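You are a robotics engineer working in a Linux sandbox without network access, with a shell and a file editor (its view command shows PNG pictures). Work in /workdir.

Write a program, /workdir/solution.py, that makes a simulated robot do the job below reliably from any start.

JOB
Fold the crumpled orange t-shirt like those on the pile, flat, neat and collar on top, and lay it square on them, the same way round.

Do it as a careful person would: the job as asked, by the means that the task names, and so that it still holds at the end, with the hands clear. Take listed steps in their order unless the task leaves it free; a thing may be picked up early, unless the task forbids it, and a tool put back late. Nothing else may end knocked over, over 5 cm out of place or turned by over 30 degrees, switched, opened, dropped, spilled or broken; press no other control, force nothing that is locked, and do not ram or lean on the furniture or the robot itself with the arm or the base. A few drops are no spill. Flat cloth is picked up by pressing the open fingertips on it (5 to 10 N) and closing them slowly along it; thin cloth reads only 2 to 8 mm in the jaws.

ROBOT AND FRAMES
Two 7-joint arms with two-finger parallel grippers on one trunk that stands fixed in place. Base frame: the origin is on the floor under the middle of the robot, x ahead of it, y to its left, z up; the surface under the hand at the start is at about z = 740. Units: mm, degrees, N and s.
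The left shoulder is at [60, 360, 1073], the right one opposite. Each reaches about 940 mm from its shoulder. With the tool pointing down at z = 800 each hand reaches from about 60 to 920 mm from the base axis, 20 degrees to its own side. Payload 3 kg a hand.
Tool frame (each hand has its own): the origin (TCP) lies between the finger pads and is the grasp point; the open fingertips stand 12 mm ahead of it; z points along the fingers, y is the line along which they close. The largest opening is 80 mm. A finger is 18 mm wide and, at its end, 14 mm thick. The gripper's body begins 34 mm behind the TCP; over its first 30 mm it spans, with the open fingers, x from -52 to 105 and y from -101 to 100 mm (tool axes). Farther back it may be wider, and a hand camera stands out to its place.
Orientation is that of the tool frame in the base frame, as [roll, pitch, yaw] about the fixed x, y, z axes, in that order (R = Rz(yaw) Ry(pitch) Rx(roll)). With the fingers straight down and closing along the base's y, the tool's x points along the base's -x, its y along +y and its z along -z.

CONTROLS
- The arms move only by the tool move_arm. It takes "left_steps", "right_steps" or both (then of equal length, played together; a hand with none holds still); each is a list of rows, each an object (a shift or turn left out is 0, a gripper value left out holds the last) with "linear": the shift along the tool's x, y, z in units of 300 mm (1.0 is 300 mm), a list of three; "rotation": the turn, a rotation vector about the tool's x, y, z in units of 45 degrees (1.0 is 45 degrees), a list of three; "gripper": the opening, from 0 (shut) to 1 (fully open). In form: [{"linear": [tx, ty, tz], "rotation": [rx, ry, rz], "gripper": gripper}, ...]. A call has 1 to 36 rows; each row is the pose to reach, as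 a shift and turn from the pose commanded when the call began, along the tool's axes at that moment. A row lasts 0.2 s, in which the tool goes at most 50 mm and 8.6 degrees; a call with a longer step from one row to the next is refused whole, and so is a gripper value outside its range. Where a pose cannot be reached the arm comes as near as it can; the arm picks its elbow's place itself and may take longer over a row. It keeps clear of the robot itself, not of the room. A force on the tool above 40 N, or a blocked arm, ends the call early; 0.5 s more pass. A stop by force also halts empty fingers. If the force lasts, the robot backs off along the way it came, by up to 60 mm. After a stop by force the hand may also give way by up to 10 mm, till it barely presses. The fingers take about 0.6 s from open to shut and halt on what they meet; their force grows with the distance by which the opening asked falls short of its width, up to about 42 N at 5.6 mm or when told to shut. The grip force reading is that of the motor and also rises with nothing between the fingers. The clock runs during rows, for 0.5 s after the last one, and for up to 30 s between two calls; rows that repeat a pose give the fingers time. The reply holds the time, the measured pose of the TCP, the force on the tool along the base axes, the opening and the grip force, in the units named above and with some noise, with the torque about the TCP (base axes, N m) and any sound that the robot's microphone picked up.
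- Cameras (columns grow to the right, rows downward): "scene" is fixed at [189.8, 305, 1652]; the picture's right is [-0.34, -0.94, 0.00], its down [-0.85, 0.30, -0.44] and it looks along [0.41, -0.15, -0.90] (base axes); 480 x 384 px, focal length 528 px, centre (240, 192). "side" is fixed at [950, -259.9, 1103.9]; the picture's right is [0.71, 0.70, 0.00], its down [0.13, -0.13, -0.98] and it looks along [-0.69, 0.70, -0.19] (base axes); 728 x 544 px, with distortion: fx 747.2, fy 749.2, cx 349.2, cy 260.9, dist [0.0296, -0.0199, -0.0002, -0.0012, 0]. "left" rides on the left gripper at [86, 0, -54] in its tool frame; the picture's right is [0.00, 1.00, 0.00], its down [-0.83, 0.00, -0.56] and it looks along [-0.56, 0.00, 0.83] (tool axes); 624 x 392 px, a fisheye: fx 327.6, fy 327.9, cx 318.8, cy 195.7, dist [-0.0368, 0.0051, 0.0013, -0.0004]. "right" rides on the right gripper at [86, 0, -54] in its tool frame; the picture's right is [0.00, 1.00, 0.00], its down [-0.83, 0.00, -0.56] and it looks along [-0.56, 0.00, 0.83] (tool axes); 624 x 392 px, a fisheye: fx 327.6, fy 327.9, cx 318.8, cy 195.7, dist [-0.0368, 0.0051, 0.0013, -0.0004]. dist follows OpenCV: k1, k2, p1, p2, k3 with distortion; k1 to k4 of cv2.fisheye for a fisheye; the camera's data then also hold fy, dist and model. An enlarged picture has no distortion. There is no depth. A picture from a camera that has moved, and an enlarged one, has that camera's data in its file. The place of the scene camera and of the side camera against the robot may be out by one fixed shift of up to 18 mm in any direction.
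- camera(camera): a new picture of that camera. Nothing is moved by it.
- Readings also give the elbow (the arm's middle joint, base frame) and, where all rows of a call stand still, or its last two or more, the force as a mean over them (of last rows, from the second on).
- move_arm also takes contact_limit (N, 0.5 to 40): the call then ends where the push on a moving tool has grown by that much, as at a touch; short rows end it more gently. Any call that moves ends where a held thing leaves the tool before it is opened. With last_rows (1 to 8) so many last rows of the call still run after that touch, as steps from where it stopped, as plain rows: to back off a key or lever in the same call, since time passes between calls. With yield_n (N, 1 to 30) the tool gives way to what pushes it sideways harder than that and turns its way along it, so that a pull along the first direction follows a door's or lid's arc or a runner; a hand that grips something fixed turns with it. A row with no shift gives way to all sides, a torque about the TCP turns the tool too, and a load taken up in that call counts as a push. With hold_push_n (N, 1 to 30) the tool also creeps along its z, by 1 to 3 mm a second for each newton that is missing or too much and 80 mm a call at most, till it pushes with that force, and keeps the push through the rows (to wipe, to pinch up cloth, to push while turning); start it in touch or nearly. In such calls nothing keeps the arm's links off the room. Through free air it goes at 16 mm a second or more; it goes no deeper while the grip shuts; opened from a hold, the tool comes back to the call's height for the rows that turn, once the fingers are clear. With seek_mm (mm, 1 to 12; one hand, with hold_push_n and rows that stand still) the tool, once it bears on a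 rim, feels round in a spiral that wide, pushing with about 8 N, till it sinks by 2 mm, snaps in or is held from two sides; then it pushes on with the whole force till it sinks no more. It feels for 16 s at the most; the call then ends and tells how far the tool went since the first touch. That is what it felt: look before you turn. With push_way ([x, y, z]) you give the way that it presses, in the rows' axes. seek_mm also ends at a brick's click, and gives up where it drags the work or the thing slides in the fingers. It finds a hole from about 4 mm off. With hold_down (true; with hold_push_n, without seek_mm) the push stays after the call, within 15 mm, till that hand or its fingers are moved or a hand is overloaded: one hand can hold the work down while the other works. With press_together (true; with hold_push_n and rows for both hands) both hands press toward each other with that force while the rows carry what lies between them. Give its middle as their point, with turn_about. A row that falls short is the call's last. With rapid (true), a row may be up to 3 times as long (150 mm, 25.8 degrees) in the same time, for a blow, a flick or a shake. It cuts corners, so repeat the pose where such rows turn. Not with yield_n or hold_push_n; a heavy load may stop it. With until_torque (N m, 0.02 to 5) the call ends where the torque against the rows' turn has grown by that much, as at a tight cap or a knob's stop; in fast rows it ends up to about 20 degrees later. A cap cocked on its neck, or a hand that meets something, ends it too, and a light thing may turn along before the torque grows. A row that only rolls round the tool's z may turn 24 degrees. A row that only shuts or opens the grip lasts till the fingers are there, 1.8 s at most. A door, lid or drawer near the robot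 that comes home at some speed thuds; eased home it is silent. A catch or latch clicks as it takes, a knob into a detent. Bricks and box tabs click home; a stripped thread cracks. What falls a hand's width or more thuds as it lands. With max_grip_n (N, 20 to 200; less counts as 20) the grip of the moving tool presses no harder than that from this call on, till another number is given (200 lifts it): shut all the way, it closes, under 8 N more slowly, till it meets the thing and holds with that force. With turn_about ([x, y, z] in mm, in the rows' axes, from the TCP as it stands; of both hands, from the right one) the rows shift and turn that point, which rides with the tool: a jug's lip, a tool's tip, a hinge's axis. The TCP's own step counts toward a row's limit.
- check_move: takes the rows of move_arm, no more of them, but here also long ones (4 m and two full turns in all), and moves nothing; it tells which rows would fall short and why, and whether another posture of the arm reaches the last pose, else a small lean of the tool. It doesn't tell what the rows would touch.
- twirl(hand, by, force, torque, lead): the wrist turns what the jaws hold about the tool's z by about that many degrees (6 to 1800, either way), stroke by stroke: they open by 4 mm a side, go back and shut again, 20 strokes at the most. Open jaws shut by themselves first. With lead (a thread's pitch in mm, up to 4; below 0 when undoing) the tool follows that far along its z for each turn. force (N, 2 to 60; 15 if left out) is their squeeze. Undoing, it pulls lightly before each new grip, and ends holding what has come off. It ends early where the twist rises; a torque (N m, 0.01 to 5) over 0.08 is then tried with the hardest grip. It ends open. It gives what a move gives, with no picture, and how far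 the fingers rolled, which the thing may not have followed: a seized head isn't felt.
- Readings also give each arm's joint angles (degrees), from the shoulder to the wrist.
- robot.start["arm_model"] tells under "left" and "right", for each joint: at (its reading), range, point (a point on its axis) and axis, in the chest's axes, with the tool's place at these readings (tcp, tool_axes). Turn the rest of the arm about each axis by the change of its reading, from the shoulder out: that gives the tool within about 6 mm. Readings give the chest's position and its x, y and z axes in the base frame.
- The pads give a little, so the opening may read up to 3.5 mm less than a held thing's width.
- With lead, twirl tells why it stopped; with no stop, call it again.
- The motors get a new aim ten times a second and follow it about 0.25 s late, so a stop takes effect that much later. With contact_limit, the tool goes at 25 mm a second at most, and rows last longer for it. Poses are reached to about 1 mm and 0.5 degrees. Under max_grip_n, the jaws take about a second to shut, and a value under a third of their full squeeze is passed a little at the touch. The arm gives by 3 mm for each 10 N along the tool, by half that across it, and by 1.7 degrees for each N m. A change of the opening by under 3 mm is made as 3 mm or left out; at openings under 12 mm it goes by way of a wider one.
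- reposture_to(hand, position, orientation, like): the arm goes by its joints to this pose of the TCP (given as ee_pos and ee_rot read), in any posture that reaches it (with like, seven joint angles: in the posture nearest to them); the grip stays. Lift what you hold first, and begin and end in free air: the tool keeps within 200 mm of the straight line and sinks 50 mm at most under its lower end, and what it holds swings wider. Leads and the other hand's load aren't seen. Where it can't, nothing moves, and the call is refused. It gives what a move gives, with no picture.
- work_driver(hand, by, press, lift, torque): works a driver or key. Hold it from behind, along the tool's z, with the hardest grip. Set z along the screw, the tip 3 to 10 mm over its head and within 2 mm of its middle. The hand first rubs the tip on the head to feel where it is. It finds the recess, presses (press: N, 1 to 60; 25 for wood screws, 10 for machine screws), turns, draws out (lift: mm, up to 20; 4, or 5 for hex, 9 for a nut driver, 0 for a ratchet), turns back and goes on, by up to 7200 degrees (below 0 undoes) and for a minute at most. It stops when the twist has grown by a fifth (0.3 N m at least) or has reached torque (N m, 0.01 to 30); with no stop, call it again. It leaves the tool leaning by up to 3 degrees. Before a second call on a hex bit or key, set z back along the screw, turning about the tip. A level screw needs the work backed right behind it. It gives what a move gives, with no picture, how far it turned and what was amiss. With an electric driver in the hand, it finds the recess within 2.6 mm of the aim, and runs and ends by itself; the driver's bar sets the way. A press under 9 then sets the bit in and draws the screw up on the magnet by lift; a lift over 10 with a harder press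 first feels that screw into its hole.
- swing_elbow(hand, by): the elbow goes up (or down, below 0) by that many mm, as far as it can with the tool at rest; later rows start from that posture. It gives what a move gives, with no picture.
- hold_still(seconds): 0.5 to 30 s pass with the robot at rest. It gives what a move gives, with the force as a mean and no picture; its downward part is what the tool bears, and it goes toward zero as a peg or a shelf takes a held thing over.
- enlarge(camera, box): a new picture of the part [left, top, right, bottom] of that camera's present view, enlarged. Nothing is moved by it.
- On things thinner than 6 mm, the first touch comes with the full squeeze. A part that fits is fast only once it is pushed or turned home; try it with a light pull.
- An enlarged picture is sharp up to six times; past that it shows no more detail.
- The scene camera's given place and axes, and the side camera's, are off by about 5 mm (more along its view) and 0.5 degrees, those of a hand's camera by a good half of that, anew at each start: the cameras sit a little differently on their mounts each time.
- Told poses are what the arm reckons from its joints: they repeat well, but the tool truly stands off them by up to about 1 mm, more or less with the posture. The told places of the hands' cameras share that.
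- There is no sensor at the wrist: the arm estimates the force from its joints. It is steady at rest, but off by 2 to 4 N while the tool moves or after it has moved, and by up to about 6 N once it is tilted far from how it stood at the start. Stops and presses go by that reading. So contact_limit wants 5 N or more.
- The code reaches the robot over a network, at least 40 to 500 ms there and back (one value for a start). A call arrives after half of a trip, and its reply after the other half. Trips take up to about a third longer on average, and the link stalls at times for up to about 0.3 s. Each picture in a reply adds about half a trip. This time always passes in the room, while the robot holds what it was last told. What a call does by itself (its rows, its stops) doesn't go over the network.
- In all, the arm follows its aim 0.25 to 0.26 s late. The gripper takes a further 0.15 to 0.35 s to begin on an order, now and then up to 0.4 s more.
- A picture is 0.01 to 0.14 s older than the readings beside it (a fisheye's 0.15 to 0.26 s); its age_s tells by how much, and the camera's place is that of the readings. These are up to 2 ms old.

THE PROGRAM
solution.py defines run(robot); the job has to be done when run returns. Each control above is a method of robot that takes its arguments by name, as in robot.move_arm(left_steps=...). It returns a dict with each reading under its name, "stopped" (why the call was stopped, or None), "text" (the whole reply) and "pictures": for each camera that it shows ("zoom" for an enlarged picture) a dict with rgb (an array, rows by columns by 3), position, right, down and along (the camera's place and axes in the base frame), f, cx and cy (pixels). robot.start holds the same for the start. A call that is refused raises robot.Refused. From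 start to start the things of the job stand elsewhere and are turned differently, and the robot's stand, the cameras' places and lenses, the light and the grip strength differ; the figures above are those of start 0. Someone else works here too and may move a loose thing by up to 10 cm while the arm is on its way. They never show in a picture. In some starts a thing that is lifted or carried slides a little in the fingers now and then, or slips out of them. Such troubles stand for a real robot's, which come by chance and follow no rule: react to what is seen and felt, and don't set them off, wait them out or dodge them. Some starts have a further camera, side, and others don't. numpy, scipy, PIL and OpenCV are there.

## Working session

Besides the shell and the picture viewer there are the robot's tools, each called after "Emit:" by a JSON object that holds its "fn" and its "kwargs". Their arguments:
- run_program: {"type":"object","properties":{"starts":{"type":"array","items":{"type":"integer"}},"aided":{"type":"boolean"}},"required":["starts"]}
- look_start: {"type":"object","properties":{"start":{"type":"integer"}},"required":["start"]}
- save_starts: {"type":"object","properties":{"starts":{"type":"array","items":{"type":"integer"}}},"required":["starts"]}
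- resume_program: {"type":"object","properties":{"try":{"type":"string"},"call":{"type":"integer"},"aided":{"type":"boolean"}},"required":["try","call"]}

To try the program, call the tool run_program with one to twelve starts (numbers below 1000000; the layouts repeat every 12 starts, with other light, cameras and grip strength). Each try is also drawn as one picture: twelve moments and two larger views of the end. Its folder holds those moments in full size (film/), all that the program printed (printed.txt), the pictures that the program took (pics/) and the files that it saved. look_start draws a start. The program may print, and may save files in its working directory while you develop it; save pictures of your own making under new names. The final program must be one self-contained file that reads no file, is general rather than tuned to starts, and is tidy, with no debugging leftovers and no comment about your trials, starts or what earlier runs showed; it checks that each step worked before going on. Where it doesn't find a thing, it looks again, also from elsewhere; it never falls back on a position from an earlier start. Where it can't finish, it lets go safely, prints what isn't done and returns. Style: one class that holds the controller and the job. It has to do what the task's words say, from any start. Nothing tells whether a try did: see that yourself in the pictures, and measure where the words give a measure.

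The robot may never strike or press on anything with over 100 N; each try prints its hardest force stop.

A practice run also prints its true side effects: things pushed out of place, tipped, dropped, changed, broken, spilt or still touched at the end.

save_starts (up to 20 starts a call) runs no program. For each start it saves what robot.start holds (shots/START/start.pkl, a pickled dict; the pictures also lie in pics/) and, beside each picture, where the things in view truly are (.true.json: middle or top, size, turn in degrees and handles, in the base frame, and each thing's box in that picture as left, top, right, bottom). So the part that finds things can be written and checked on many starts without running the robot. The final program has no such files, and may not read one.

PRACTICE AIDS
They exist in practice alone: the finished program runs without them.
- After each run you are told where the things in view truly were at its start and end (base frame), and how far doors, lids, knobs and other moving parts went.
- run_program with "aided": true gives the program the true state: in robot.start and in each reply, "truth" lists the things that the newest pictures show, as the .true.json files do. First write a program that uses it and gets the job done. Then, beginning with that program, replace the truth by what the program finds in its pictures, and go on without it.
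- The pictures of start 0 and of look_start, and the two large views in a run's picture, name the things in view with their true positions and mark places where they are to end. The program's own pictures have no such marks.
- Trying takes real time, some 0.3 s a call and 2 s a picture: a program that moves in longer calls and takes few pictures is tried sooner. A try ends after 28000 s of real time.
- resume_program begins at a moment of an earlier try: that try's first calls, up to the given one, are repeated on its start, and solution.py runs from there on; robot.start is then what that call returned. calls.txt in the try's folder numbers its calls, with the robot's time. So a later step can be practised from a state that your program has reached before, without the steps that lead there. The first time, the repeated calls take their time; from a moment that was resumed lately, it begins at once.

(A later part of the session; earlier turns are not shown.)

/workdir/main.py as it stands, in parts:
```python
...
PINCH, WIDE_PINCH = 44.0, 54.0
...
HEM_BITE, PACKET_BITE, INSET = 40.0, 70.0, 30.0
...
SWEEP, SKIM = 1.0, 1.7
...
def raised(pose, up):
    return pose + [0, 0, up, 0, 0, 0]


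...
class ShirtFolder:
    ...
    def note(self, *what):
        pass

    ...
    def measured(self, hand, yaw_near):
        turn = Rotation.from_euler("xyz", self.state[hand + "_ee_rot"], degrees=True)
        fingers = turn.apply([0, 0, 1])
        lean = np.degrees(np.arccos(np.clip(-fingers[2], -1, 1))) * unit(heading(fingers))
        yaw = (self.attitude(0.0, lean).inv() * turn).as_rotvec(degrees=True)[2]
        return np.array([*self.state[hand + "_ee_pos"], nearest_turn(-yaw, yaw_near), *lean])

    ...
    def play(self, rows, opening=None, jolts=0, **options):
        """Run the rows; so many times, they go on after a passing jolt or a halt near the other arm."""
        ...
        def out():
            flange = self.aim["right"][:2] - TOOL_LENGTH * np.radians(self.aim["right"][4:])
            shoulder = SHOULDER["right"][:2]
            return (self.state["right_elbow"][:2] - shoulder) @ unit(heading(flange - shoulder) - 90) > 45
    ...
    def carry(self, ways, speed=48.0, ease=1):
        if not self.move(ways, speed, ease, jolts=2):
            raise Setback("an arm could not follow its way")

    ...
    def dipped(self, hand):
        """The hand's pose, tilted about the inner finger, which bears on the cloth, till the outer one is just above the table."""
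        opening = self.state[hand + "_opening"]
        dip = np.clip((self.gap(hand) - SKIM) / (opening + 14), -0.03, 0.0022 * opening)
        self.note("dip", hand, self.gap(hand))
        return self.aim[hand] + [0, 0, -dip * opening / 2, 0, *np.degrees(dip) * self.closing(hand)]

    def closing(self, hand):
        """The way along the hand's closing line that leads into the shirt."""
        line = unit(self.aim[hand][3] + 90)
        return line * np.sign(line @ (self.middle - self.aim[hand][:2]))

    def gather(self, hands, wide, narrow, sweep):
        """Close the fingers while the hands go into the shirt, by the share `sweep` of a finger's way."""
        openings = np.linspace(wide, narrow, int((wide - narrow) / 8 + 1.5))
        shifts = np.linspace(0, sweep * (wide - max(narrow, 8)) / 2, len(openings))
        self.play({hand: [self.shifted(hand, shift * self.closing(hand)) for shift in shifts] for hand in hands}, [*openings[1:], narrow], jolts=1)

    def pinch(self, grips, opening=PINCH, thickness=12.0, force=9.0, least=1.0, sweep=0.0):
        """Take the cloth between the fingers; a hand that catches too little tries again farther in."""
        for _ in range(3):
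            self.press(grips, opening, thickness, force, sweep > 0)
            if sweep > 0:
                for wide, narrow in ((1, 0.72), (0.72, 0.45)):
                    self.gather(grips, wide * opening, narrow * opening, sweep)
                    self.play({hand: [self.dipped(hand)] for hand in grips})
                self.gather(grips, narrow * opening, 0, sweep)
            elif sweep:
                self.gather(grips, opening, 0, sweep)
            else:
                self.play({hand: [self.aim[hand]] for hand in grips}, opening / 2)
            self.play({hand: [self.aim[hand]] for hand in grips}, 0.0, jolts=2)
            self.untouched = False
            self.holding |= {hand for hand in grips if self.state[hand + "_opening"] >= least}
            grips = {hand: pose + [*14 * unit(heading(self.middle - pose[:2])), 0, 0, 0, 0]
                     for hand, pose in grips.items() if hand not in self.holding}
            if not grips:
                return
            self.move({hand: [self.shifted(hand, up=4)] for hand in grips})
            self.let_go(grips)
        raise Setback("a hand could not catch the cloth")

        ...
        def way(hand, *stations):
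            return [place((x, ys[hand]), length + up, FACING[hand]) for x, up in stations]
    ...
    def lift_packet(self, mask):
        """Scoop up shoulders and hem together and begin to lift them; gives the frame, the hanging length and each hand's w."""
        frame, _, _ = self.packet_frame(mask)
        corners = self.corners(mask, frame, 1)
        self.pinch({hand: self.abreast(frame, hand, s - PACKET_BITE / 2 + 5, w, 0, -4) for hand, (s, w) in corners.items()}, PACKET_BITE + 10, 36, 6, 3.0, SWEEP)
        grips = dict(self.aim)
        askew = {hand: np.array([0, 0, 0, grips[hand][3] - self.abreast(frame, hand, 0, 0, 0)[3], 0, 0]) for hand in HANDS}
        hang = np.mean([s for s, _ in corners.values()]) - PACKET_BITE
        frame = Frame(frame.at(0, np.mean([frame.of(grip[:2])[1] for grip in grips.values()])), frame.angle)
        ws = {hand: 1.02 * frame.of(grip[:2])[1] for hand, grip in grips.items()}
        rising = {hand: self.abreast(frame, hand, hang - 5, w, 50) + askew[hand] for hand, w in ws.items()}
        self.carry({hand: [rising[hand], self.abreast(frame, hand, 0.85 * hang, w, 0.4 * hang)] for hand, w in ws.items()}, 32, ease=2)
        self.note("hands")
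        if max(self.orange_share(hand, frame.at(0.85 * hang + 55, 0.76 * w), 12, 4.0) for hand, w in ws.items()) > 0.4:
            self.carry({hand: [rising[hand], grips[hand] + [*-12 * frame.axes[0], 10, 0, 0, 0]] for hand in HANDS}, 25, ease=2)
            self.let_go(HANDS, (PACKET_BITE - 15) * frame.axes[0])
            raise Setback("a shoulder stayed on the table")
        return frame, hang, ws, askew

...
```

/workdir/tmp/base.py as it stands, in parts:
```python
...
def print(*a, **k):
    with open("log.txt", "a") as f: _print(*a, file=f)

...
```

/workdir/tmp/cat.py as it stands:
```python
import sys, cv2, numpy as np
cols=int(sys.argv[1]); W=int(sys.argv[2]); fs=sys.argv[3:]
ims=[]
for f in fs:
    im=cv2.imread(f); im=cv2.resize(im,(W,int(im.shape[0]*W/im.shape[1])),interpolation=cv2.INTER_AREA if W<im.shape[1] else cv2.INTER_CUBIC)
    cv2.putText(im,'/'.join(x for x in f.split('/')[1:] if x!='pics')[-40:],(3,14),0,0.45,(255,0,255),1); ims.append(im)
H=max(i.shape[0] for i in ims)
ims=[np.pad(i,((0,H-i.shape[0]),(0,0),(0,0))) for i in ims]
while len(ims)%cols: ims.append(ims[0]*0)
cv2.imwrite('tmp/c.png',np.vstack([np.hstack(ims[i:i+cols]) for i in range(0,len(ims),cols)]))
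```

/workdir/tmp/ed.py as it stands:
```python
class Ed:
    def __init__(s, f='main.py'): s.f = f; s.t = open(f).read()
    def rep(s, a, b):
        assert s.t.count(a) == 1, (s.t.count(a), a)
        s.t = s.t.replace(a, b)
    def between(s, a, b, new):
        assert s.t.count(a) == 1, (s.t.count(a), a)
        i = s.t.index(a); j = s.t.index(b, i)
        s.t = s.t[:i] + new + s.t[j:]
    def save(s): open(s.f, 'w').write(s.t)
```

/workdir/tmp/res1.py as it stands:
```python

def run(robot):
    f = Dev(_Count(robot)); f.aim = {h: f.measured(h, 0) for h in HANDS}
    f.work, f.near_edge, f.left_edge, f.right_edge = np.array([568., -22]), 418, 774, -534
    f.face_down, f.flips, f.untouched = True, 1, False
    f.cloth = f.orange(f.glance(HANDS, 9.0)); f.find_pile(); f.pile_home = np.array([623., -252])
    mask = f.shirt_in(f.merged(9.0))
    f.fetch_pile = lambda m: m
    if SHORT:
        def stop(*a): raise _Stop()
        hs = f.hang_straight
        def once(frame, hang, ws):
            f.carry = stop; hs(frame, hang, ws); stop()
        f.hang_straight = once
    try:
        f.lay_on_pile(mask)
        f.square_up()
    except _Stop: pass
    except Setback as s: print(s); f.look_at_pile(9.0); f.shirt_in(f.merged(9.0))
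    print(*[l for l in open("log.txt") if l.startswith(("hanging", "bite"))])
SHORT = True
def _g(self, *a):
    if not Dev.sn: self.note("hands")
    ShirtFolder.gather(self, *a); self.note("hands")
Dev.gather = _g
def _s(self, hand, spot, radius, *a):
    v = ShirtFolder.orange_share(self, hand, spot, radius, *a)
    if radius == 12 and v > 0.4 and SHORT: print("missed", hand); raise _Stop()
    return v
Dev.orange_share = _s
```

Emit:
{"fn": "resume_program", "kwargs": {"try": "037_start20", "call": 106, "aided": true}}

```text
start 20: the program ran to its end; ended at 295 s after 27 calls; force stops 0; side effects: shirt is still touched; picture: runs/039_start20/film.png
truly, at the start (base frame, mm): orange t-shirt middle [672.0, 204.0, 768.0], its own corners (two of the hem, then the upper outer ends) [[588.0, -11.0, 745.0], [500.0, 423.0, 742.0], [782.0, 234.0, 745.0], [756.0, 163.0, 741.0]], the middle of its top edge [734.0, 228.0, 779.0], 26% lying open; folded orange t-shirt middle [630.0, -244.0, 769.0], turned -89.0 degrees; folded orange t-shirt middle [636.0, -252.0, 749.0], turned -91.0 degrees
truly, at the end (base frame, mm): orange t-shirt middle [561.0, 116.0, 773.0], its own corners (two of the hem, then the upper outer ends) [[636.0, 215.0, 840.0], [505.0, 213.0, 844.0], [608.0, 191.0, 762.0], [549.0, 110.0, 754.0]], the middle of its top edge [525.0, 242.0, 787.0], 22% lying open; folded orange t-shirt middle [630.0, -204.0, 769.0], turned -88.0 degrees; folded orange t-shirt middle [636.0, -210.0, 749.0], turned -91.0 degrees
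missed left
bite left 3.0 -7.0
 bite right -1.0 -4.0
```

```bash
cd /workdir; cut -c1-175 runs/039_start20/log.txt | tail -n +10; python tmp/cat.py 1 1248 runs/039_start20/hands01_[1-5].png
```

```text
  #6 t=265.2 (14) l[680,277,788] F[0,-1,1] o79.9 j[12,110,32,-167] r[449,259,788] F[1,-1,0] o79.9 j[-2,83,41,72]
  #7 t=269.1 (43) l[680,277,760] F[1,-1,3] o79.9 j[10,108,29,-168] r[448,260,760] F[-1,-1,3] o79.9 j[-2,81,40,73]
  #8 t=271.1 (62) l[681,277,759] F[1,-2,2] o79.9 j[10,108,29,-168] r[448,259,760] F[1,0,3] o79.9 j[-2,82,40,73]
dip left 2.8
dip right 2.7
  #9 t=272.1 (72) l[681,277,758] F[2,-1,4] o79.5 j[11,108,29,-169] r[448,260,759] F[1,0,5] o79.9 j[-2,80,42,73]
  #12 t=280.1 (152) l[682,267,758] F[1,1,7] o57.8 j[12,108,29,-168] r[449,249,760] F[1,2,3] o58.1 j[-3,83,41,73]
dip left 2.1
dip right 1.7
  #15 t=282.6 (177) l[682,266,758] F[1,0,6] o57.8 j[12,108,29,-169] r[449,249,759] F[2,2,4] o57.1 j[-3,83,41,73]
  #16 t=284.6 (197) l[682,257,758] F[1,1,10] o34.6 j[13,108,29,-168] r[449,239,760] F[0,2,5] o35.0 j[-3,86,40,74]
dip left 2.9
dip right 2.9
  #19 t=286.7 (221) l[682,256,759] F[1,-3,12] o34.6 j[15,108,28,-170] r[449,238,759] F[1,2,6] o35.3 j[-4,83,43,73]
  #20 t=289.1 (251) l[683,242,759] F[1,1,11] o6.3 j[15,108,28,-169] r[450,226,761] F[1,3,7] o9.9 j[-4,87,42,73]
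  #23 t=291.1 (282) l[683,243,759] F[1,1,12] o6.3 j[15,108,28,-169] r[450,226,761] F[1,3,8] o9.9 j[-4,87,42,73]
  #24 t=293.0 (306) l[686,192,851] F[0,-1,0] o5.9 j[13,83,72,-160] r[449,181,854] F[1,0,-1] o9.2 j[4,104,37,63]
share left 100.0 114
```

View /workdir/tmp/c.png

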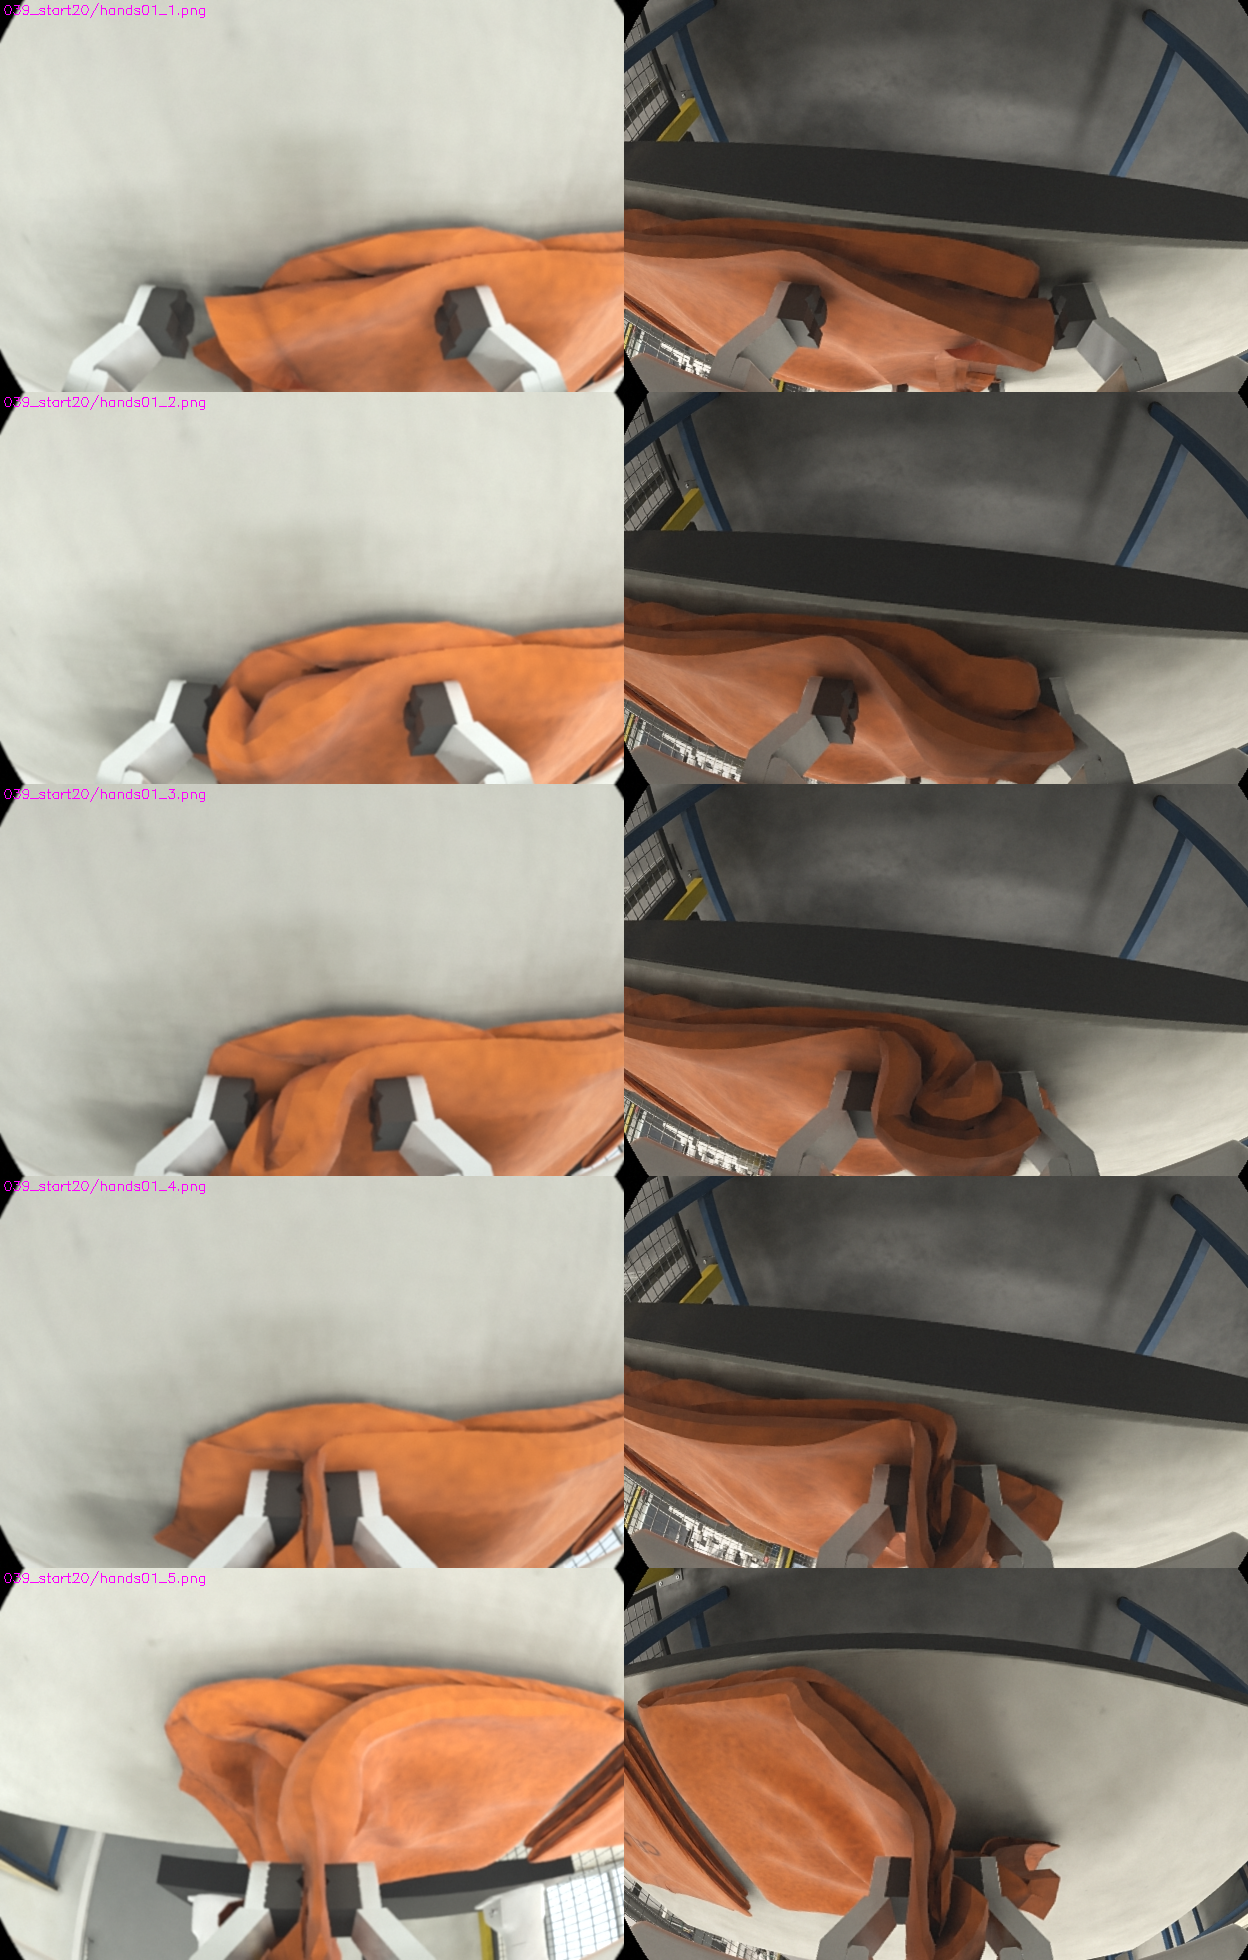

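```bash
cd /workdir && tail -8 runs/038_start20/calls.txt; python tmp/tiles.py 4 2.0 037:20:4,5 038:20:1,2
```

```text
127 289.0 s move_arm
128 294.8 s move_arm
129 297.2 s move_arm
130 298.6 s move_arm
131 305.1 s move_arm
132 307.2 s reposture_to
133 307.6 s camera
134 308.1 s camera
```

View /workdir/tmp/c.png

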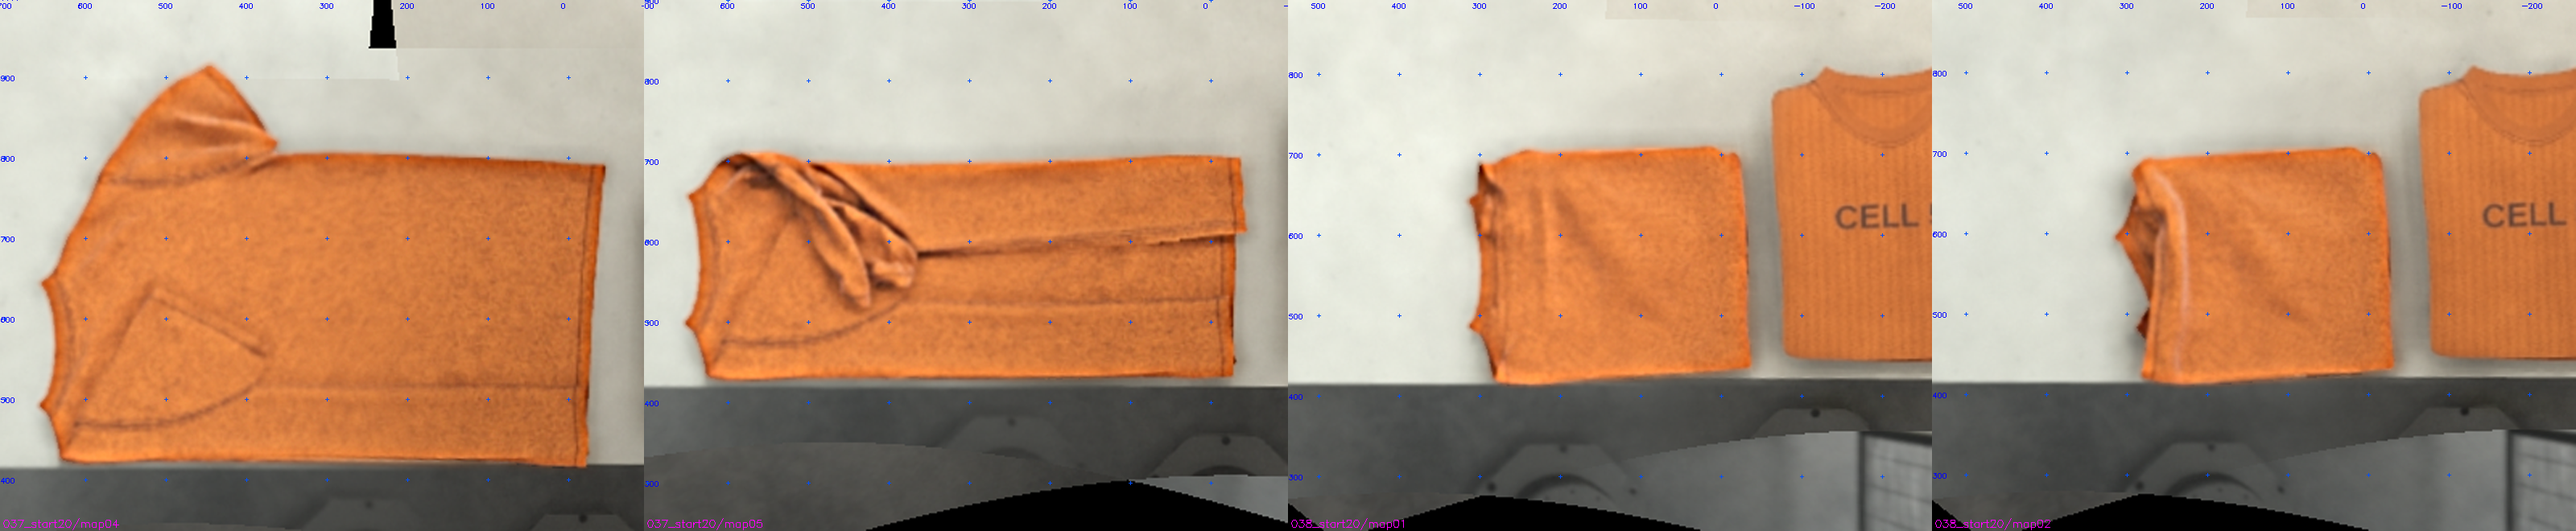

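```bash
cd /workdir && cat > tmp/st.py <<'E'
# st.py dir : per call gap of outer heel / inner toe, tilt, Fz, Mx, opening
import sys,re,numpy as np
from scipy.spatial.transform import Rotation
for d in sys.argv[1:]:
  print(d)
  for b in open(f'runs/{d}/full.txt').read().split('--- #')[1:]:
    st={a:eval(v) for a,v in re.findall(r'^(\w+(?: angles)?): (\[.*\]|[-\d.]+)$',b,re.M)}; out=[]
    if min(st['left_ee_pos'][2],st['right_ee_pos'][2])>795: continue
    for hand in('left','right'):
        o=st[hand+'_opening']; R=Rotation.from_euler('xyz',st[hand+'_ee_rot'],degrees=True)
        tips=R.apply([[x,y*(o/2+k),12] for x in(-9,9) for y in(-1,1) for k in(0,14)]); z=st[hand+'_ee_pos'][2]-740
        out.append(f"out {z+tips[tips[:,1]>0,2].min():4.1f} in {z+tips[tips[:,1]<0,2].min():4.1f} tilt {-np.degrees(R.apply([0,0,1])[1]):4.1f} Fy {st[hand+'_contact_force'][1]:4.1f} Fz {st[hand+'_contact_force'][2]:4.1f} Mx {st[hand+'_moment'][0]:+.2f} o {o:4.1f}")
    print(b.split()[0].rjust(3),' | '.join(out), 'STOP' if 'passed its' in b else '')
E
python tmp/st.py 038_start20 039_start20
```

```text
038_start20
  6 out 32.3 in 39.1 tilt  4.2 Fy -1.0 Fz  0.9 Mx +0.17 o 79.9 | out 30.8 in 36.9 tilt  2.9 Fy  0.1 Fz  0.8 Mx -0.13 o 79.9 
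  7 out  3.6 in 11.0 tilt  4.5 Fy -1.9 Fz  2.8 Mx -0.01 o 79.9 | out  1.9 in  8.5 tilt  3.2 Fy -0.7 Fz  3.5 Mx -0.11 o 79.9 
  8 out  2.7 in 10.3 tilt  4.6 Fy -1.5 Fz  2.5 Mx +0.08 o 79.9 | out  2.6 in  9.4 tilt  3.3 Fy  0.3 Fz  2.5 Mx -0.10 o 79.9 
  9 out  1.4 in  9.6 tilt  5.0 Fy -1.1 Fz  4.6 Mx -0.22 o 79.9 | out  1.0 in  8.7 tilt  3.9 Fy  0.6 Fz  2.8 Mx -0.17 o 79.9 
 10 out  2.8 in  9.0 tilt  5.0 Fy  1.0 Fz  6.9 Mx -0.03 o 57.8 | out  2.1 in  8.2 tilt  4.0 Fy  2.9 Fz  3.1 Mx -0.36 o 57.8 
 11 out  2.0 in  9.0 tilt  5.6 Fy  0.3 Fz  7.7 Mx -0.07 o 57.8 | out  2.1 in  8.2 tilt  4.0 Fy  2.8 Fz  3.2 Mx -0.37 o 57.8 
 12 out  3.8 in  8.7 tilt  5.6 Fy  0.7 Fz  9.5 Mx -0.08 o 36.0 | out  4.0 in  8.1 tilt  3.8 Fy  2.0 Fz  4.5 Mx -0.17 o 36.3 
 13 out  2.6 in  9.4 tilt  7.7 Fy -0.4 Fz 10.1 Mx +0.14 o 36.0 | out  1.6 in  8.0 tilt  6.5 Fy  1.4 Fz  4.6 Mx -0.13 o 36.3 
 14 out  4.9 in  7.7 tilt  7.6 Fy  1.9 Fz 12.3 Mx +0.02 o  6.3 | out  4.7 in  7.8 tilt  6.4 Fy  2.6 Fz  7.1 Mx -0.11 o 10.6 
 15 out  4.9 in  7.7 tilt  7.6 Fy  2.2 Fz 12.4 Mx +0.00 o  6.3 | out  4.7 in  7.8 tilt  6.4 Fy  2.7 Fz  7.1 Mx -0.13 o 10.6 
 21 out 10.3 in 13.0 tilt  7.9 Fy -0.9 Fz  2.1 Mx +0.30 o  5.9 | out 12.4 in 15.4 tilt  6.4 Fy  1.7 Fz  1.5 Mx -0.04 o 10.2 
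 22 out  7.0 in 14.3 tilt  7.8 Fy -0.7 Fz  0.9 Mx +0.29 o 39.6 | out  8.9 in 16.0 tilt  6.7 Fy -0.3 Fz  0.3 Mx +0.11 o 40.3 
039_start20
  6 out 32.6 in 39.4 tilt  4.1 Fy -1.3 Fz  1.0 Mx +0.17 o 79.9 | out 31.1 in 37.1 tilt  2.9 Fy -0.8 Fz -0.5 Mx -0.04 o 79.9 
  7 out  4.6 in 11.2 tilt  4.0 Fy -1.1 Fz  2.7 Mx -0.08 o 79.9 | out  2.4 in  9.0 tilt  3.3 Fy -1.0 Fz  3.3 Mx -0.09 o 79.9 
  8 out  2.8 in 10.3 tilt  4.6 Fy -1.6 Fz  2.5 Mx +0.03 o 79.9 | out  2.7 in  9.5 tilt  3.4 Fy  0.1 Fz  2.6 Mx -0.17 o 79.9 
  9 out  0.8 in  9.7 tilt  5.5 Fy -1.3 Fz  4.2 Mx -0.18 o 79.5 | out  0.2 in  8.8 tilt  4.4 Fy  0.1 Fz  4.9 Mx -0.16 o 79.9 
 12 out  2.1 in  9.0 tilt  5.5 Fy  0.9 Fz  6.6 Mx -0.08 o 57.8 | out  1.7 in  8.5 tilt  4.7 Fy  1.7 Fz  2.6 Mx -0.12 o 58.1 
 15 out  1.3 in  9.4 tilt  6.5 Fy  0.3 Fz  6.4 Mx +0.11 o 57.8 | out  0.8 in  8.2 tilt  5.2 Fy  1.9 Fz  4.0 Mx -0.09 o 57.1 
 16 out  2.9 in  8.5 tilt  6.7 Fy  0.7 Fz 10.0 Mx +0.03 o 34.6 | out  2.9 in  7.9 tilt  5.1 Fy  2.4 Fz  4.8 Mx -0.17 o 35.0 
 19 out  2.3 in  9.7 tilt  8.7 Fy -2.6 Fz 12.3 Mx +0.38 o 34.6 | out  0.5 in  7.7 tilt  7.6 Fy  2.3 Fz  5.8 Mx -0.15 o 35.3 
 20 out  4.2 in  7.4 tilt  9.0 Fy  1.0 Fz 11.3 Mx +0.18 o  6.3 | out  4.2 in  7.7 tilt  7.7 Fy  3.1 Fz  7.2 Mx -0.08 o  9.9 
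 23 out  4.2 in  7.4 tilt  9.1 Fy  1.2 Fz 11.7 Mx +0.16 o  6.3 | out  4.0 in  7.5 tilt  7.6 Fy  3.2 Fz  8.2 Mx -0.08 o  9.9 
```

```bash
cd /workdir && cat > tmp/e12.py <<'E'
import sys; sys.path.insert(0,'tmp')
from ed import Ed
e=Ed()
e.rep("raised(self.dipped(hand) if scooping","raised(self.skimming(hand, opening) if scooping")
e.between("    def dipped(self","    def closing(self",'''    def skimming(self, hand, opening):
        """The hand's pose for that opening, tilted so that the inner finger bears on the cloth and the outer one skims the table."""
        now, gap = self.state[hand + "_opening"], self.gap(hand)
        tilt = np.radians(self.measured(hand, self.aim[hand][3])[4:] @ self.closing(hand))
        # The cloth under the inner finger gives as the fingers close.
        step = ((now + 14) * tilt + gap - SKIM) * (opening + 100) / (now + 100)
        due = np.clip(step / (opening + 14), -0.03, 0.24)
        up = SKIM - gap + (opening / 2 + 14) * due - (now / 2 + 14) * tilt
        return self.aim[hand] + [0, 0, max(up, -3.5), 0, *np.degrees(due - tilt) * self.closing(hand)]

''')
e.between("    def gather(self","    def pinch(self",'''    def gather(self, hands, wide, narrow, sweep):
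        """Close the fingers while the hands go into the shirt, by the share `sweep` of a finger's way."""
        openings = np.linspace(wide, max(narrow, 8), int((wide - narrow) / 5 + 1.5))
        for hand in hands:
            self.note("dip", hand, self.gap(hand))
        rows = {hand: [(self.skimming(hand, opening) if sweep > 0 else self.aim[hand]) + [*sweep * (wide - opening) / 2 * self.closing(hand), 0, 0, 0, 0]
                       for opening in openings] for hand in hands}
        self.play(rows, [*openings[1:], narrow], jolts=1)

''')
e.rep('''                for wide, narrow in ((1, 0.72), (0.72, 0.45)):
                    self.gather(grips, wide * opening, narrow * opening, sweep)
                    self.play({hand: [self.dipped(hand)] for hand in grips})
                self.gather(grips, narrow * opening, 0, sweep)
''','''                for wide, narrow in ((1, 0.72), (0.72, 0.45), (0.45, 0)):
                    self.gather(grips, wide * opening, narrow * opening, sweep)
''')
e.rep("s - PACKET_BITE / 2 + 5, w, 0, -4) for hand","s - PACKET_BITE / 2 + 5, w, 0, -4) + [0, 0, 0, CORNERWISE[hand], 0, 0] for hand")
e.rep("SWEEP, SKIM = 1.0, 1.7",'SWEEP, SKIM = 1.0, 1.5\nCORNERWISE = {"left": -14.0, "right": 0.0}')
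e.save()
E
python tmp/e12.py; cat main.py tmp/dev.py tmp/res1.py > solution.py; python -c "import solution"; cat tmp/mock.py | head -60
```

```text
# dry run of main.py on recorded maps: python tmp/mock.py RUN start [v]
import sys, pickle, cv2, numpy as np
sys.path.insert(0, '.')
import main; from main import *
run_, st = sys.argv[1], int(sys.argv[2]); V = len(sys.argv) > 3
np.set_printoptions(precision=1, suppress=True, legacy="1.25", linewidth=200)
class Fake:
    class Refused(Exception): pass
    def __init__(s):
        s.start = pickle.load(open(f'shots/{st}/start.pkl', 'rb')); s.s = dict(s.start); s.s['text'] = ''; s.s['stopped'] = None; s.t = 0; s.s['right_elbow'] = [60, -360, 1400]
    def move_arm(s, contact_limit=None, **kw):
        s.s = dict(s.s); n = 0
        for h in HANDS:
            rows = kw.get(h + '_steps')
            if not rows: continue
            n = len(rows); assert n <= 36
            R = Rotation.from_euler('xyz', s.s[h + '_ee_rot'], degrees=True); p = np.array(s.s[h + '_ee_pos']); lp, lR = p, R
            for r in rows:
                q = p + R.apply(np.array(r['linear']) * 300); Q = R * Rotation.from_rotvec(np.array(r['rotation']) * 45, degrees=True)
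                assert np.linalg.norm(q - lp) <= 50 and np.degrees((lR.inv() * Q).magnitude()) <= 8.6
                low = (q + Q.apply([(105, 0, -34), (-52, 0, -34), (25, 100, -34), (25, -100, -34), (-25, 100, -34), (-25, -100, -34)]))[:, 2].min() - 740
                if low < 4: print('   LOW', h, q, round(low))
                lp, lR = q, Q
            s.s[h + '_ee_pos'] = q.tolist(); s.s[h + '_ee_rot'] = Q.as_euler('xyz', degrees=True).tolist()
            if 'gripper' in r: s.s[h + '_opening'] = max(r['gripper'] * 80, 6)
        s.t += n * .2 + .8; s.s['time'] = s.t
        return s.s
    def reposture_to(s, **kw): return s.s
    def hold_still(s, **kw): return s.s
    def camera(s, camera): return {'pictures': {camera: None}}
def load(k): return cv2.imread(f'runs/{run_}_start{st}/map{k:02d}.png', -1)
class M(ShirtFolder):
    k = 1
    def note(s, tag, *w):
        if tag == 'draw': s.draw = int(w[0])
        if tag == 'move':
            miss = [round(s.reaching(h, s.aim[h])[1]) for h in HANDS]
            if V or max(miss) > 0: print('  ', *[s.aim[h].round() for h in HANDS], miss, round(s.robot.t))
        elif tag not in ('map', 'snap', 'hands') and (V or tag not in ('pile', 'chest', 'hem', 'work', 'packet', 'corners', 'spots')): print(tag, *[round(x, 1) if isinstance(x, float) else x for x in w])
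    def orange_share(s, *a): return 0
    def hang_straight(s, f, hang, ws): return {'left': hang+8, 'right': hang-8}
    def over_corner(s, hand, o): return s.aim[hand][:2]
    def sleeve_pleat(s, *a): return min(ShirtFolder.sleeve_pleat(s, *a), 10)
    def lay_flaw(s, m): ShirtFolder.lay_flaw(s, m); return 0
    def strip_flaw(s, m): ShirtFolder.strip_flaw(s, m); return 0
    def let_go(s, *a): ShirtFolder.let_go(s, *a); s.k += 1
    def glance(s, hands, height):
        if s.k < 5 or (s.k == 5 and not s.holding): s.col = load(s.k)[..., 2::-1].astype(np.float32)
        else:
            m = np.roll(load(5)[..., 3] == 255, s.draw // 2, axis=1)
            m &= MAP_Y > MAP_Y[m].max() - 355
            a, b = s.pile.of_map()
            m = (m if s.k < 7 else False) | ((abs(a) < 178) & (abs(b) < 141))
            s.col = np.where(m[..., None], np.float32([200, 100, 50]), np.float32([200, 200, 200]))
            if s.k >= 7: s.col[(abs(a - (-90 if s.k == 7 else 10)) < 10) & (abs(b) < 66)] = (100, 60, 55)
        return s.col
    def merged(s, h): return s.col
m = M(Fake()); m.run(); print('work', m.work, 'time', m.robot.t)
```

```bash
cd /workdir && python tmp/mock.py 020 6 v | grep -A14 -E "^corners|^spots -" | cut -c1-150 | tail -75
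```

```text
spots -114.9 -195.0 -564.7 -100.9 10
   [884. 337. 824. -32.  12.  -7.] [ 784. -110.  824.   88.    0.    0.] [0, 0] 98
   [884. 337. 764. -32.  12.  -7.] [ 784. -110.  764.   88.    0.    0.] [0, 0] 99
   [884. 337. 752. -32.  12.  -7.] [ 784. -110.  752.   88.    0.    0.] [0, 0] 101
   [884. 337. 752. -32.  12.  -7.] [ 784. -110.  752.   88.    0.    0.] [0, 0] 102
   [884. 337. 752. -32.  12.  -7.] [ 784. -110.  752.   88.    0.    0.] [0, 0] 103
   [884. 337. 752. -32.  12.  -7.] [ 784. -110.  752.   88.    0.    0.] [0, 0] 104
   [ 540.  347.  765. -152.    0.    0.] [ 622. -105.  765.   88.    0.    0.] [0, 0] 109
   [ 540.  347.  765. -152.    0.    0.] [ 622. -105.  765.   88.    0.    0.] [0, 0] 110
   [ 481.  349.  845. -152.    0.    0.] [ 563. -103.  845.   88.    0.    0.] [0, 0] 112
work [ 568. -172.]
   [ 588.  328. 1292.    0.  -15.    0.] [ 548. -172. 1292.    0.  -15.    0.] [0, 0] 117
pile [ 634. -503.] 0.0 [368. 290.]
packet [ 561.3 -108.4] 90.1 661.0 283.3 -0.6
chest [574. 552.] 84.0 78.72453 0.48074937
--
corners [ -12. -107.] [  6. 106.]
corners [647. -90.] [647. 103.]
   [ 668. -105.  834. -180.    0.    0.] [455. -88. 834.   0.  15.   0.] [0, 0] 123
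   [ 668. -105.  774. -180.    0.    0.] [455. -88. 774.   0.  15.   0.] [0, 0] 124
   [ 668. -105.  752. -180.    0.    0.] [455. -88. 752.   0.  15.   0.] [0, 0] 127
   [ 668. -105.  753. -180.    0.   -1.] [455. -88. 754.   0.  15.  -2.] [0, 0] 128
dip left 1.5
dip right 1.5
   [ 668. -102.  753. -180.    0.   -1.] [455. -84. 754.   0.  15.  -2.] [0, 0] 129
dip left 1.5
dip right 1.5
   [ 668.  -98.  753. -180.    0.   -1.] [455. -81. 755.   0.  15.  -2.] [0, 0] 131
dip left 1.5
dip right 1.5
   [ 668.  -95.  753. -180.    0.   -2.] [455. -77. 755.   0.  15.  -2.] [0, 0] 133
   [ 668.  -95.  753. -180.    0.   -2.] [455. -77. 755.   0.  15.  -2.] [0, 0] 134
--
corners [437. -90.] [437. 103.]
   [ 665.  277.  771. -180.    0.    0.] [443. 283. 771.   0.  15.   0.] [0, 0] 144
   [ 665.  277.  771. -180.    0.    0.] [443. 283. 771.   0.  15.   0.] [0, 0] 145
   [ 665.  339.  851. -180.    0.    0.] [443. 346. 851.   0.  15.   0.] [0, 0] 147
work [ 568. -172.]
   [ 588.  328. 1292.    0.  -15.    0.] [ 548. -172. 1292.    0.  -15.    0.] [0, 0] 153
pile [ 634. -503.] 0.0 [352. 278.]
STEP lay_on_pile 1 True
   [ 518.  380. 1292.    0.  -15.    0.] [ 604. -503. 1292.    0.  -15.    0.] [0, 0] 156
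pile [ 634. -503.] 0.0 [352. 278.]
aside 370 322.0
   [ 518.  380. 1292.    0.  -15.    0.] [ 644. -687.  902.   89.    0.    0.] [0, 0] 160
   [ 518.  380. 1292.    0.  -15.    0.] [ 644. -682.  758.   89.    0.    0.] [0, 0] 162
   [ 518.  380. 1292.    0.  -15.    0.] [ 644. -338.  762.   89.    0.    0.] [0, 0] 170
   [ 518.  380. 1292.    0.  -15.    0.] [ 644. -335.  762.   89.    0.    0.] [0, 0] 171
--
corners [341. -90.] [342. 103.]
   [ 650.  298.  848. -194.    0.   -4.] [457. 299. 848.   0.  15.  -4.] [0, 0] 184
   [ 650.  298.  788. -194.    0.   -4.] [457. 299. 788.   0.  15.  -4.] [0, 0] 185
   [ 650.  298.  752. -194.    0.   -4.] [457. 299. 752.   0.  15.  -4.] [0, 0] 189
   [ 650.  298.  754. -194.    1.   -1.] [457. 299. 755.   0.  15.   0.] [0, 0] 190
dip left 1.5
dip right 1.4
   [ 647.  287.  754. -194.    1.   -1.] [457. 288. 755.   0.  15.   0.] [0, 0] 192
dip left 1.5
dip right 1.5
   [ 645.  277.  754. -194.    1.   -1.] [457. 277. 755.   0.  15.   0.] [0, 0] 193
dip left 1.5
dip right 1.5
   [ 641.  263.  754. -194.    0.   -2.] [457. 263. 755.   0.  15.   0.] [0, 0] 196
   [ 641.  263.  754. -194.    0.   -2.] [457. 263. 755.   0.  15.   0.] [0, 0] 197
```

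Emit:
{"fn": "resume_program", "kwargs": {"try": "037_start20", "call": 106, "aided": true}}

```text
start 20: the program ran to its end; ended at 287 s after 25 calls; force stops 0; side effects: shirt is still touched; picture: runs/040_start20/film.png
truly, at the start (base frame, mm): orange t-shirt middle [672.0, 204.0, 768.0], its own corners (two of the hem, then the upper outer ends) [[588.0, -11.0, 745.0], [500.0, 423.0, 742.0], [782.0, 234.0, 745.0], [756.0, 163.0, 741.0]], the middle of its top edge [734.0, 228.0, 779.0], 26% lying open; folded orange t-shirt middle [630.0, -244.0, 769.0], turned -89.0 degrees; folded orange t-shirt middle [636.0, -252.0, 749.0], turned -91.0 degrees
truly, at the end (base frame, mm): orange t-shirt middle [561.0, 115.0, 772.0], its own corners (two of the hem, then the upper outer ends) [[643.0, 220.0, 827.0], [501.0, 211.0, 839.0], [607.0, 192.0, 759.0], [549.0, 108.0, 754.0]], the middle of its top edge [525.0, 245.0, 788.0], 22% lying open; folded orange t-shirt middle [630.0, -204.0, 769.0], turned -88.0 degrees; folded orange t-shirt middle [636.0, -210.0, 749.0], turned -91.0 degrees
missed left
bite left 5.0 -10.0
 bite right -1.0 -4.0
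```

```bash
cd /workdir; python tmp/st.py 040_start20; python tmp/cat.py 2 900 runs/040_start20/hands01_[1-6].png
```

```text
040_start20
  6 out 32.0 in 38.5 tilt  4.2 Fy -1.2 Fz  0.5 Mx +0.15 o 79.9 | out 30.6 in 36.7 tilt  2.9 Fy  0.4 Fz  0.2 Mx -0.14 o 79.9 
  7 out  3.3 in 10.8 tilt  4.8 Fy -1.2 Fz  1.8 Mx -0.10 o 79.9 | out  1.7 in  8.7 tilt  3.5 Fy  0.2 Fz  2.4 Mx -0.22 o 79.9 
  8 out  3.0 in 10.2 tilt  4.5 Fy -1.3 Fz  2.0 Mx +0.02 o 79.9 | out  3.2 in  9.3 tilt  3.0 Fy  0.6 Fz  1.9 Mx -0.15 o 79.9 
  9 out  1.5 in  9.5 tilt  5.0 Fy -0.8 Fz  4.8 Mx -0.11 o 79.9 | out  0.5 in  8.7 tilt  4.2 Fy  1.0 Fz  2.9 Mx -0.08 o 79.9 
 12 out  2.1 in  8.7 tilt  5.5 Fy  0.8 Fz  7.8 Mx -0.10 o 56.4 | out  2.4 in  8.2 tilt  3.9 Fy  2.0 Fz  3.1 Mx -0.06 o 56.4 
 15 out  2.7 in  8.8 tilt  7.3 Fy  0.6 Fz  7.3 Mx +0.07 o 35.0 | out  2.3 in  8.3 tilt  6.2 Fy  1.4 Fz  4.9 Mx -0.06 o 35.3 
 18 out  3.0 in  6.6 tilt 13.3 Fy  0.7 Fz 12.7 Mx +0.31 o  7.9 | out  2.2 in  7.6 tilt 12.1 Fy  1.2 Fz  6.1 Mx -0.02 o  9.9 
 21 out  3.0 in  6.6 tilt 13.3 Fy  1.1 Fz 12.0 Mx +0.33 o  7.9 | out  2.3 in  7.7 tilt 12.1 Fy  1.3 Fz  5.9 Mx -0.01 o  9.9 
```

View /workdir/tmp/c.png

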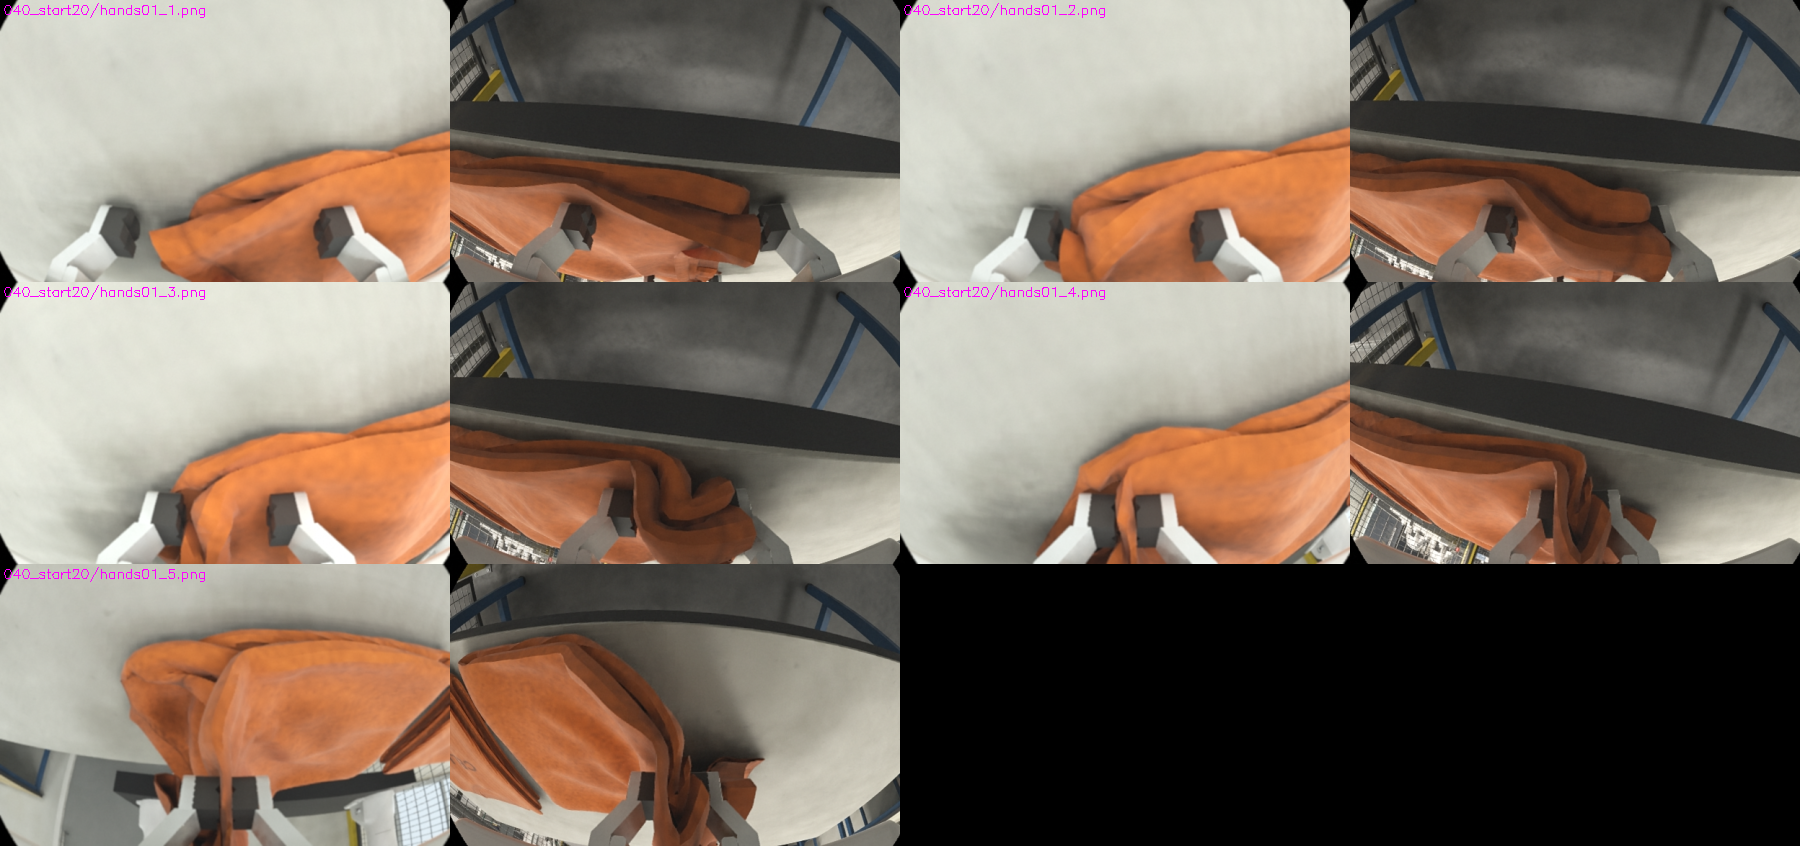

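```bash
cd /workdir && cat > tmp/e13.py <<'E'
import sys; sys.path.insert(0,'tmp')
from ed import Ed
e=Ed()
e.rep('''    def pinch(self, grips, opening=PINCH, thickness=12.0, force=9.0, least=1.0, sweep=0.0):''',
'''    def shove(self, hand, way):
        """With the inner finger raised, push the edge of the cloth that far in, for a deeper bite."""
        closing, start = self.closing(hand), self.aim[hand]
        rocked, farther = np.array([0, 0, 7.2, 0, *7 * closing]), np.array([*way * closing, 0, 0, 0, 0])
        self.carry({hand: [start + rocked / 2, start + rocked, start + rocked + farther, start + rocked / 2 + farther, start + farther]}, 6)

    def pinch(self, grips, opening=PINCH, thickness=12.0, force=9.0, least=1.0, sweep=0.0, shove=0.0):''')
e.rep('''            if sweep > 0:
                for wide''','''            if shove and "left" in grips:
                self.shove("left", shove)
            if sweep > 0:
                for wide''')
e.rep("36, 6, 3.0, SWEEP)","36, 6, 3.0, SWEEP, SHOVE)")
e.rep("SWEEP, SKIM = 1.0, 1.5",'SWEEP, SKIM, SHOVE = 1.0, 1.5, 25.0')
e.save()
E
python tmp/e13.py; cat main.py tmp/dev.py tmp/res1.py > solution.py; python tmp/mock.py 020 6 | tail -3
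```

```text
inspect [11. -1.] 0.0 [182. 176. 139. 139.] front [182. 182. 182. 182. 182. 182. 182.] back [-176. -176. -176.] left [140. 140. 140.] right [-139. -139. -139.]
end
work [ 568. -172.] time 343.1999999999998
```

Emit:
{"fn": "resume_program", "kwargs": {"try": "037_start20", "call": 106, "aided": true}}

```text
start 20: the program ran to its end; ended at 300 s after 33 calls; force stops 0; side effects: shirt is still touched; picture: runs/041_start20/film.png
truly, at the start (base frame, mm): orange t-shirt middle [672.0, 204.0, 768.0], its own corners (two of the hem, then the upper outer ends) [[588.0, -11.0, 745.0], [500.0, 423.0, 742.0], [782.0, 234.0, 745.0], [756.0, 163.0, 741.0]], the middle of its top edge [734.0, 228.0, 779.0], 26% lying open; folded orange t-shirt middle [630.0, -244.0, 769.0], turned -89.0 degrees; folded orange t-shirt middle [636.0, -252.0, 749.0], turned -91.0 degrees
truly, at the end (base frame, mm): orange t-shirt middle [563.0, 134.0, 956.0], its own corners (two of the hem, then the upper outer ends) [[525.0, 192.0, 1077.0], [538.0, 80.0, 1072.0], [552.0, 175.0, 981.0], [571.0, 188.0, 893.0]], the middle of its top edge [534.0, 136.0, 1083.0], 8% lying open; folded orange t-shirt middle [630.0, -204.0, 769.0], turned -88.0 degrees; folded orange t-shirt middle [636.0, -210.0, 749.0], turned -91.0 degrees
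bite left 5.0 -10.0
 bite right 0.0 -4.0
 hanging {'left': 129.0, 'right': 134.0} {'left': 257.5, 'right': 257.5}
```

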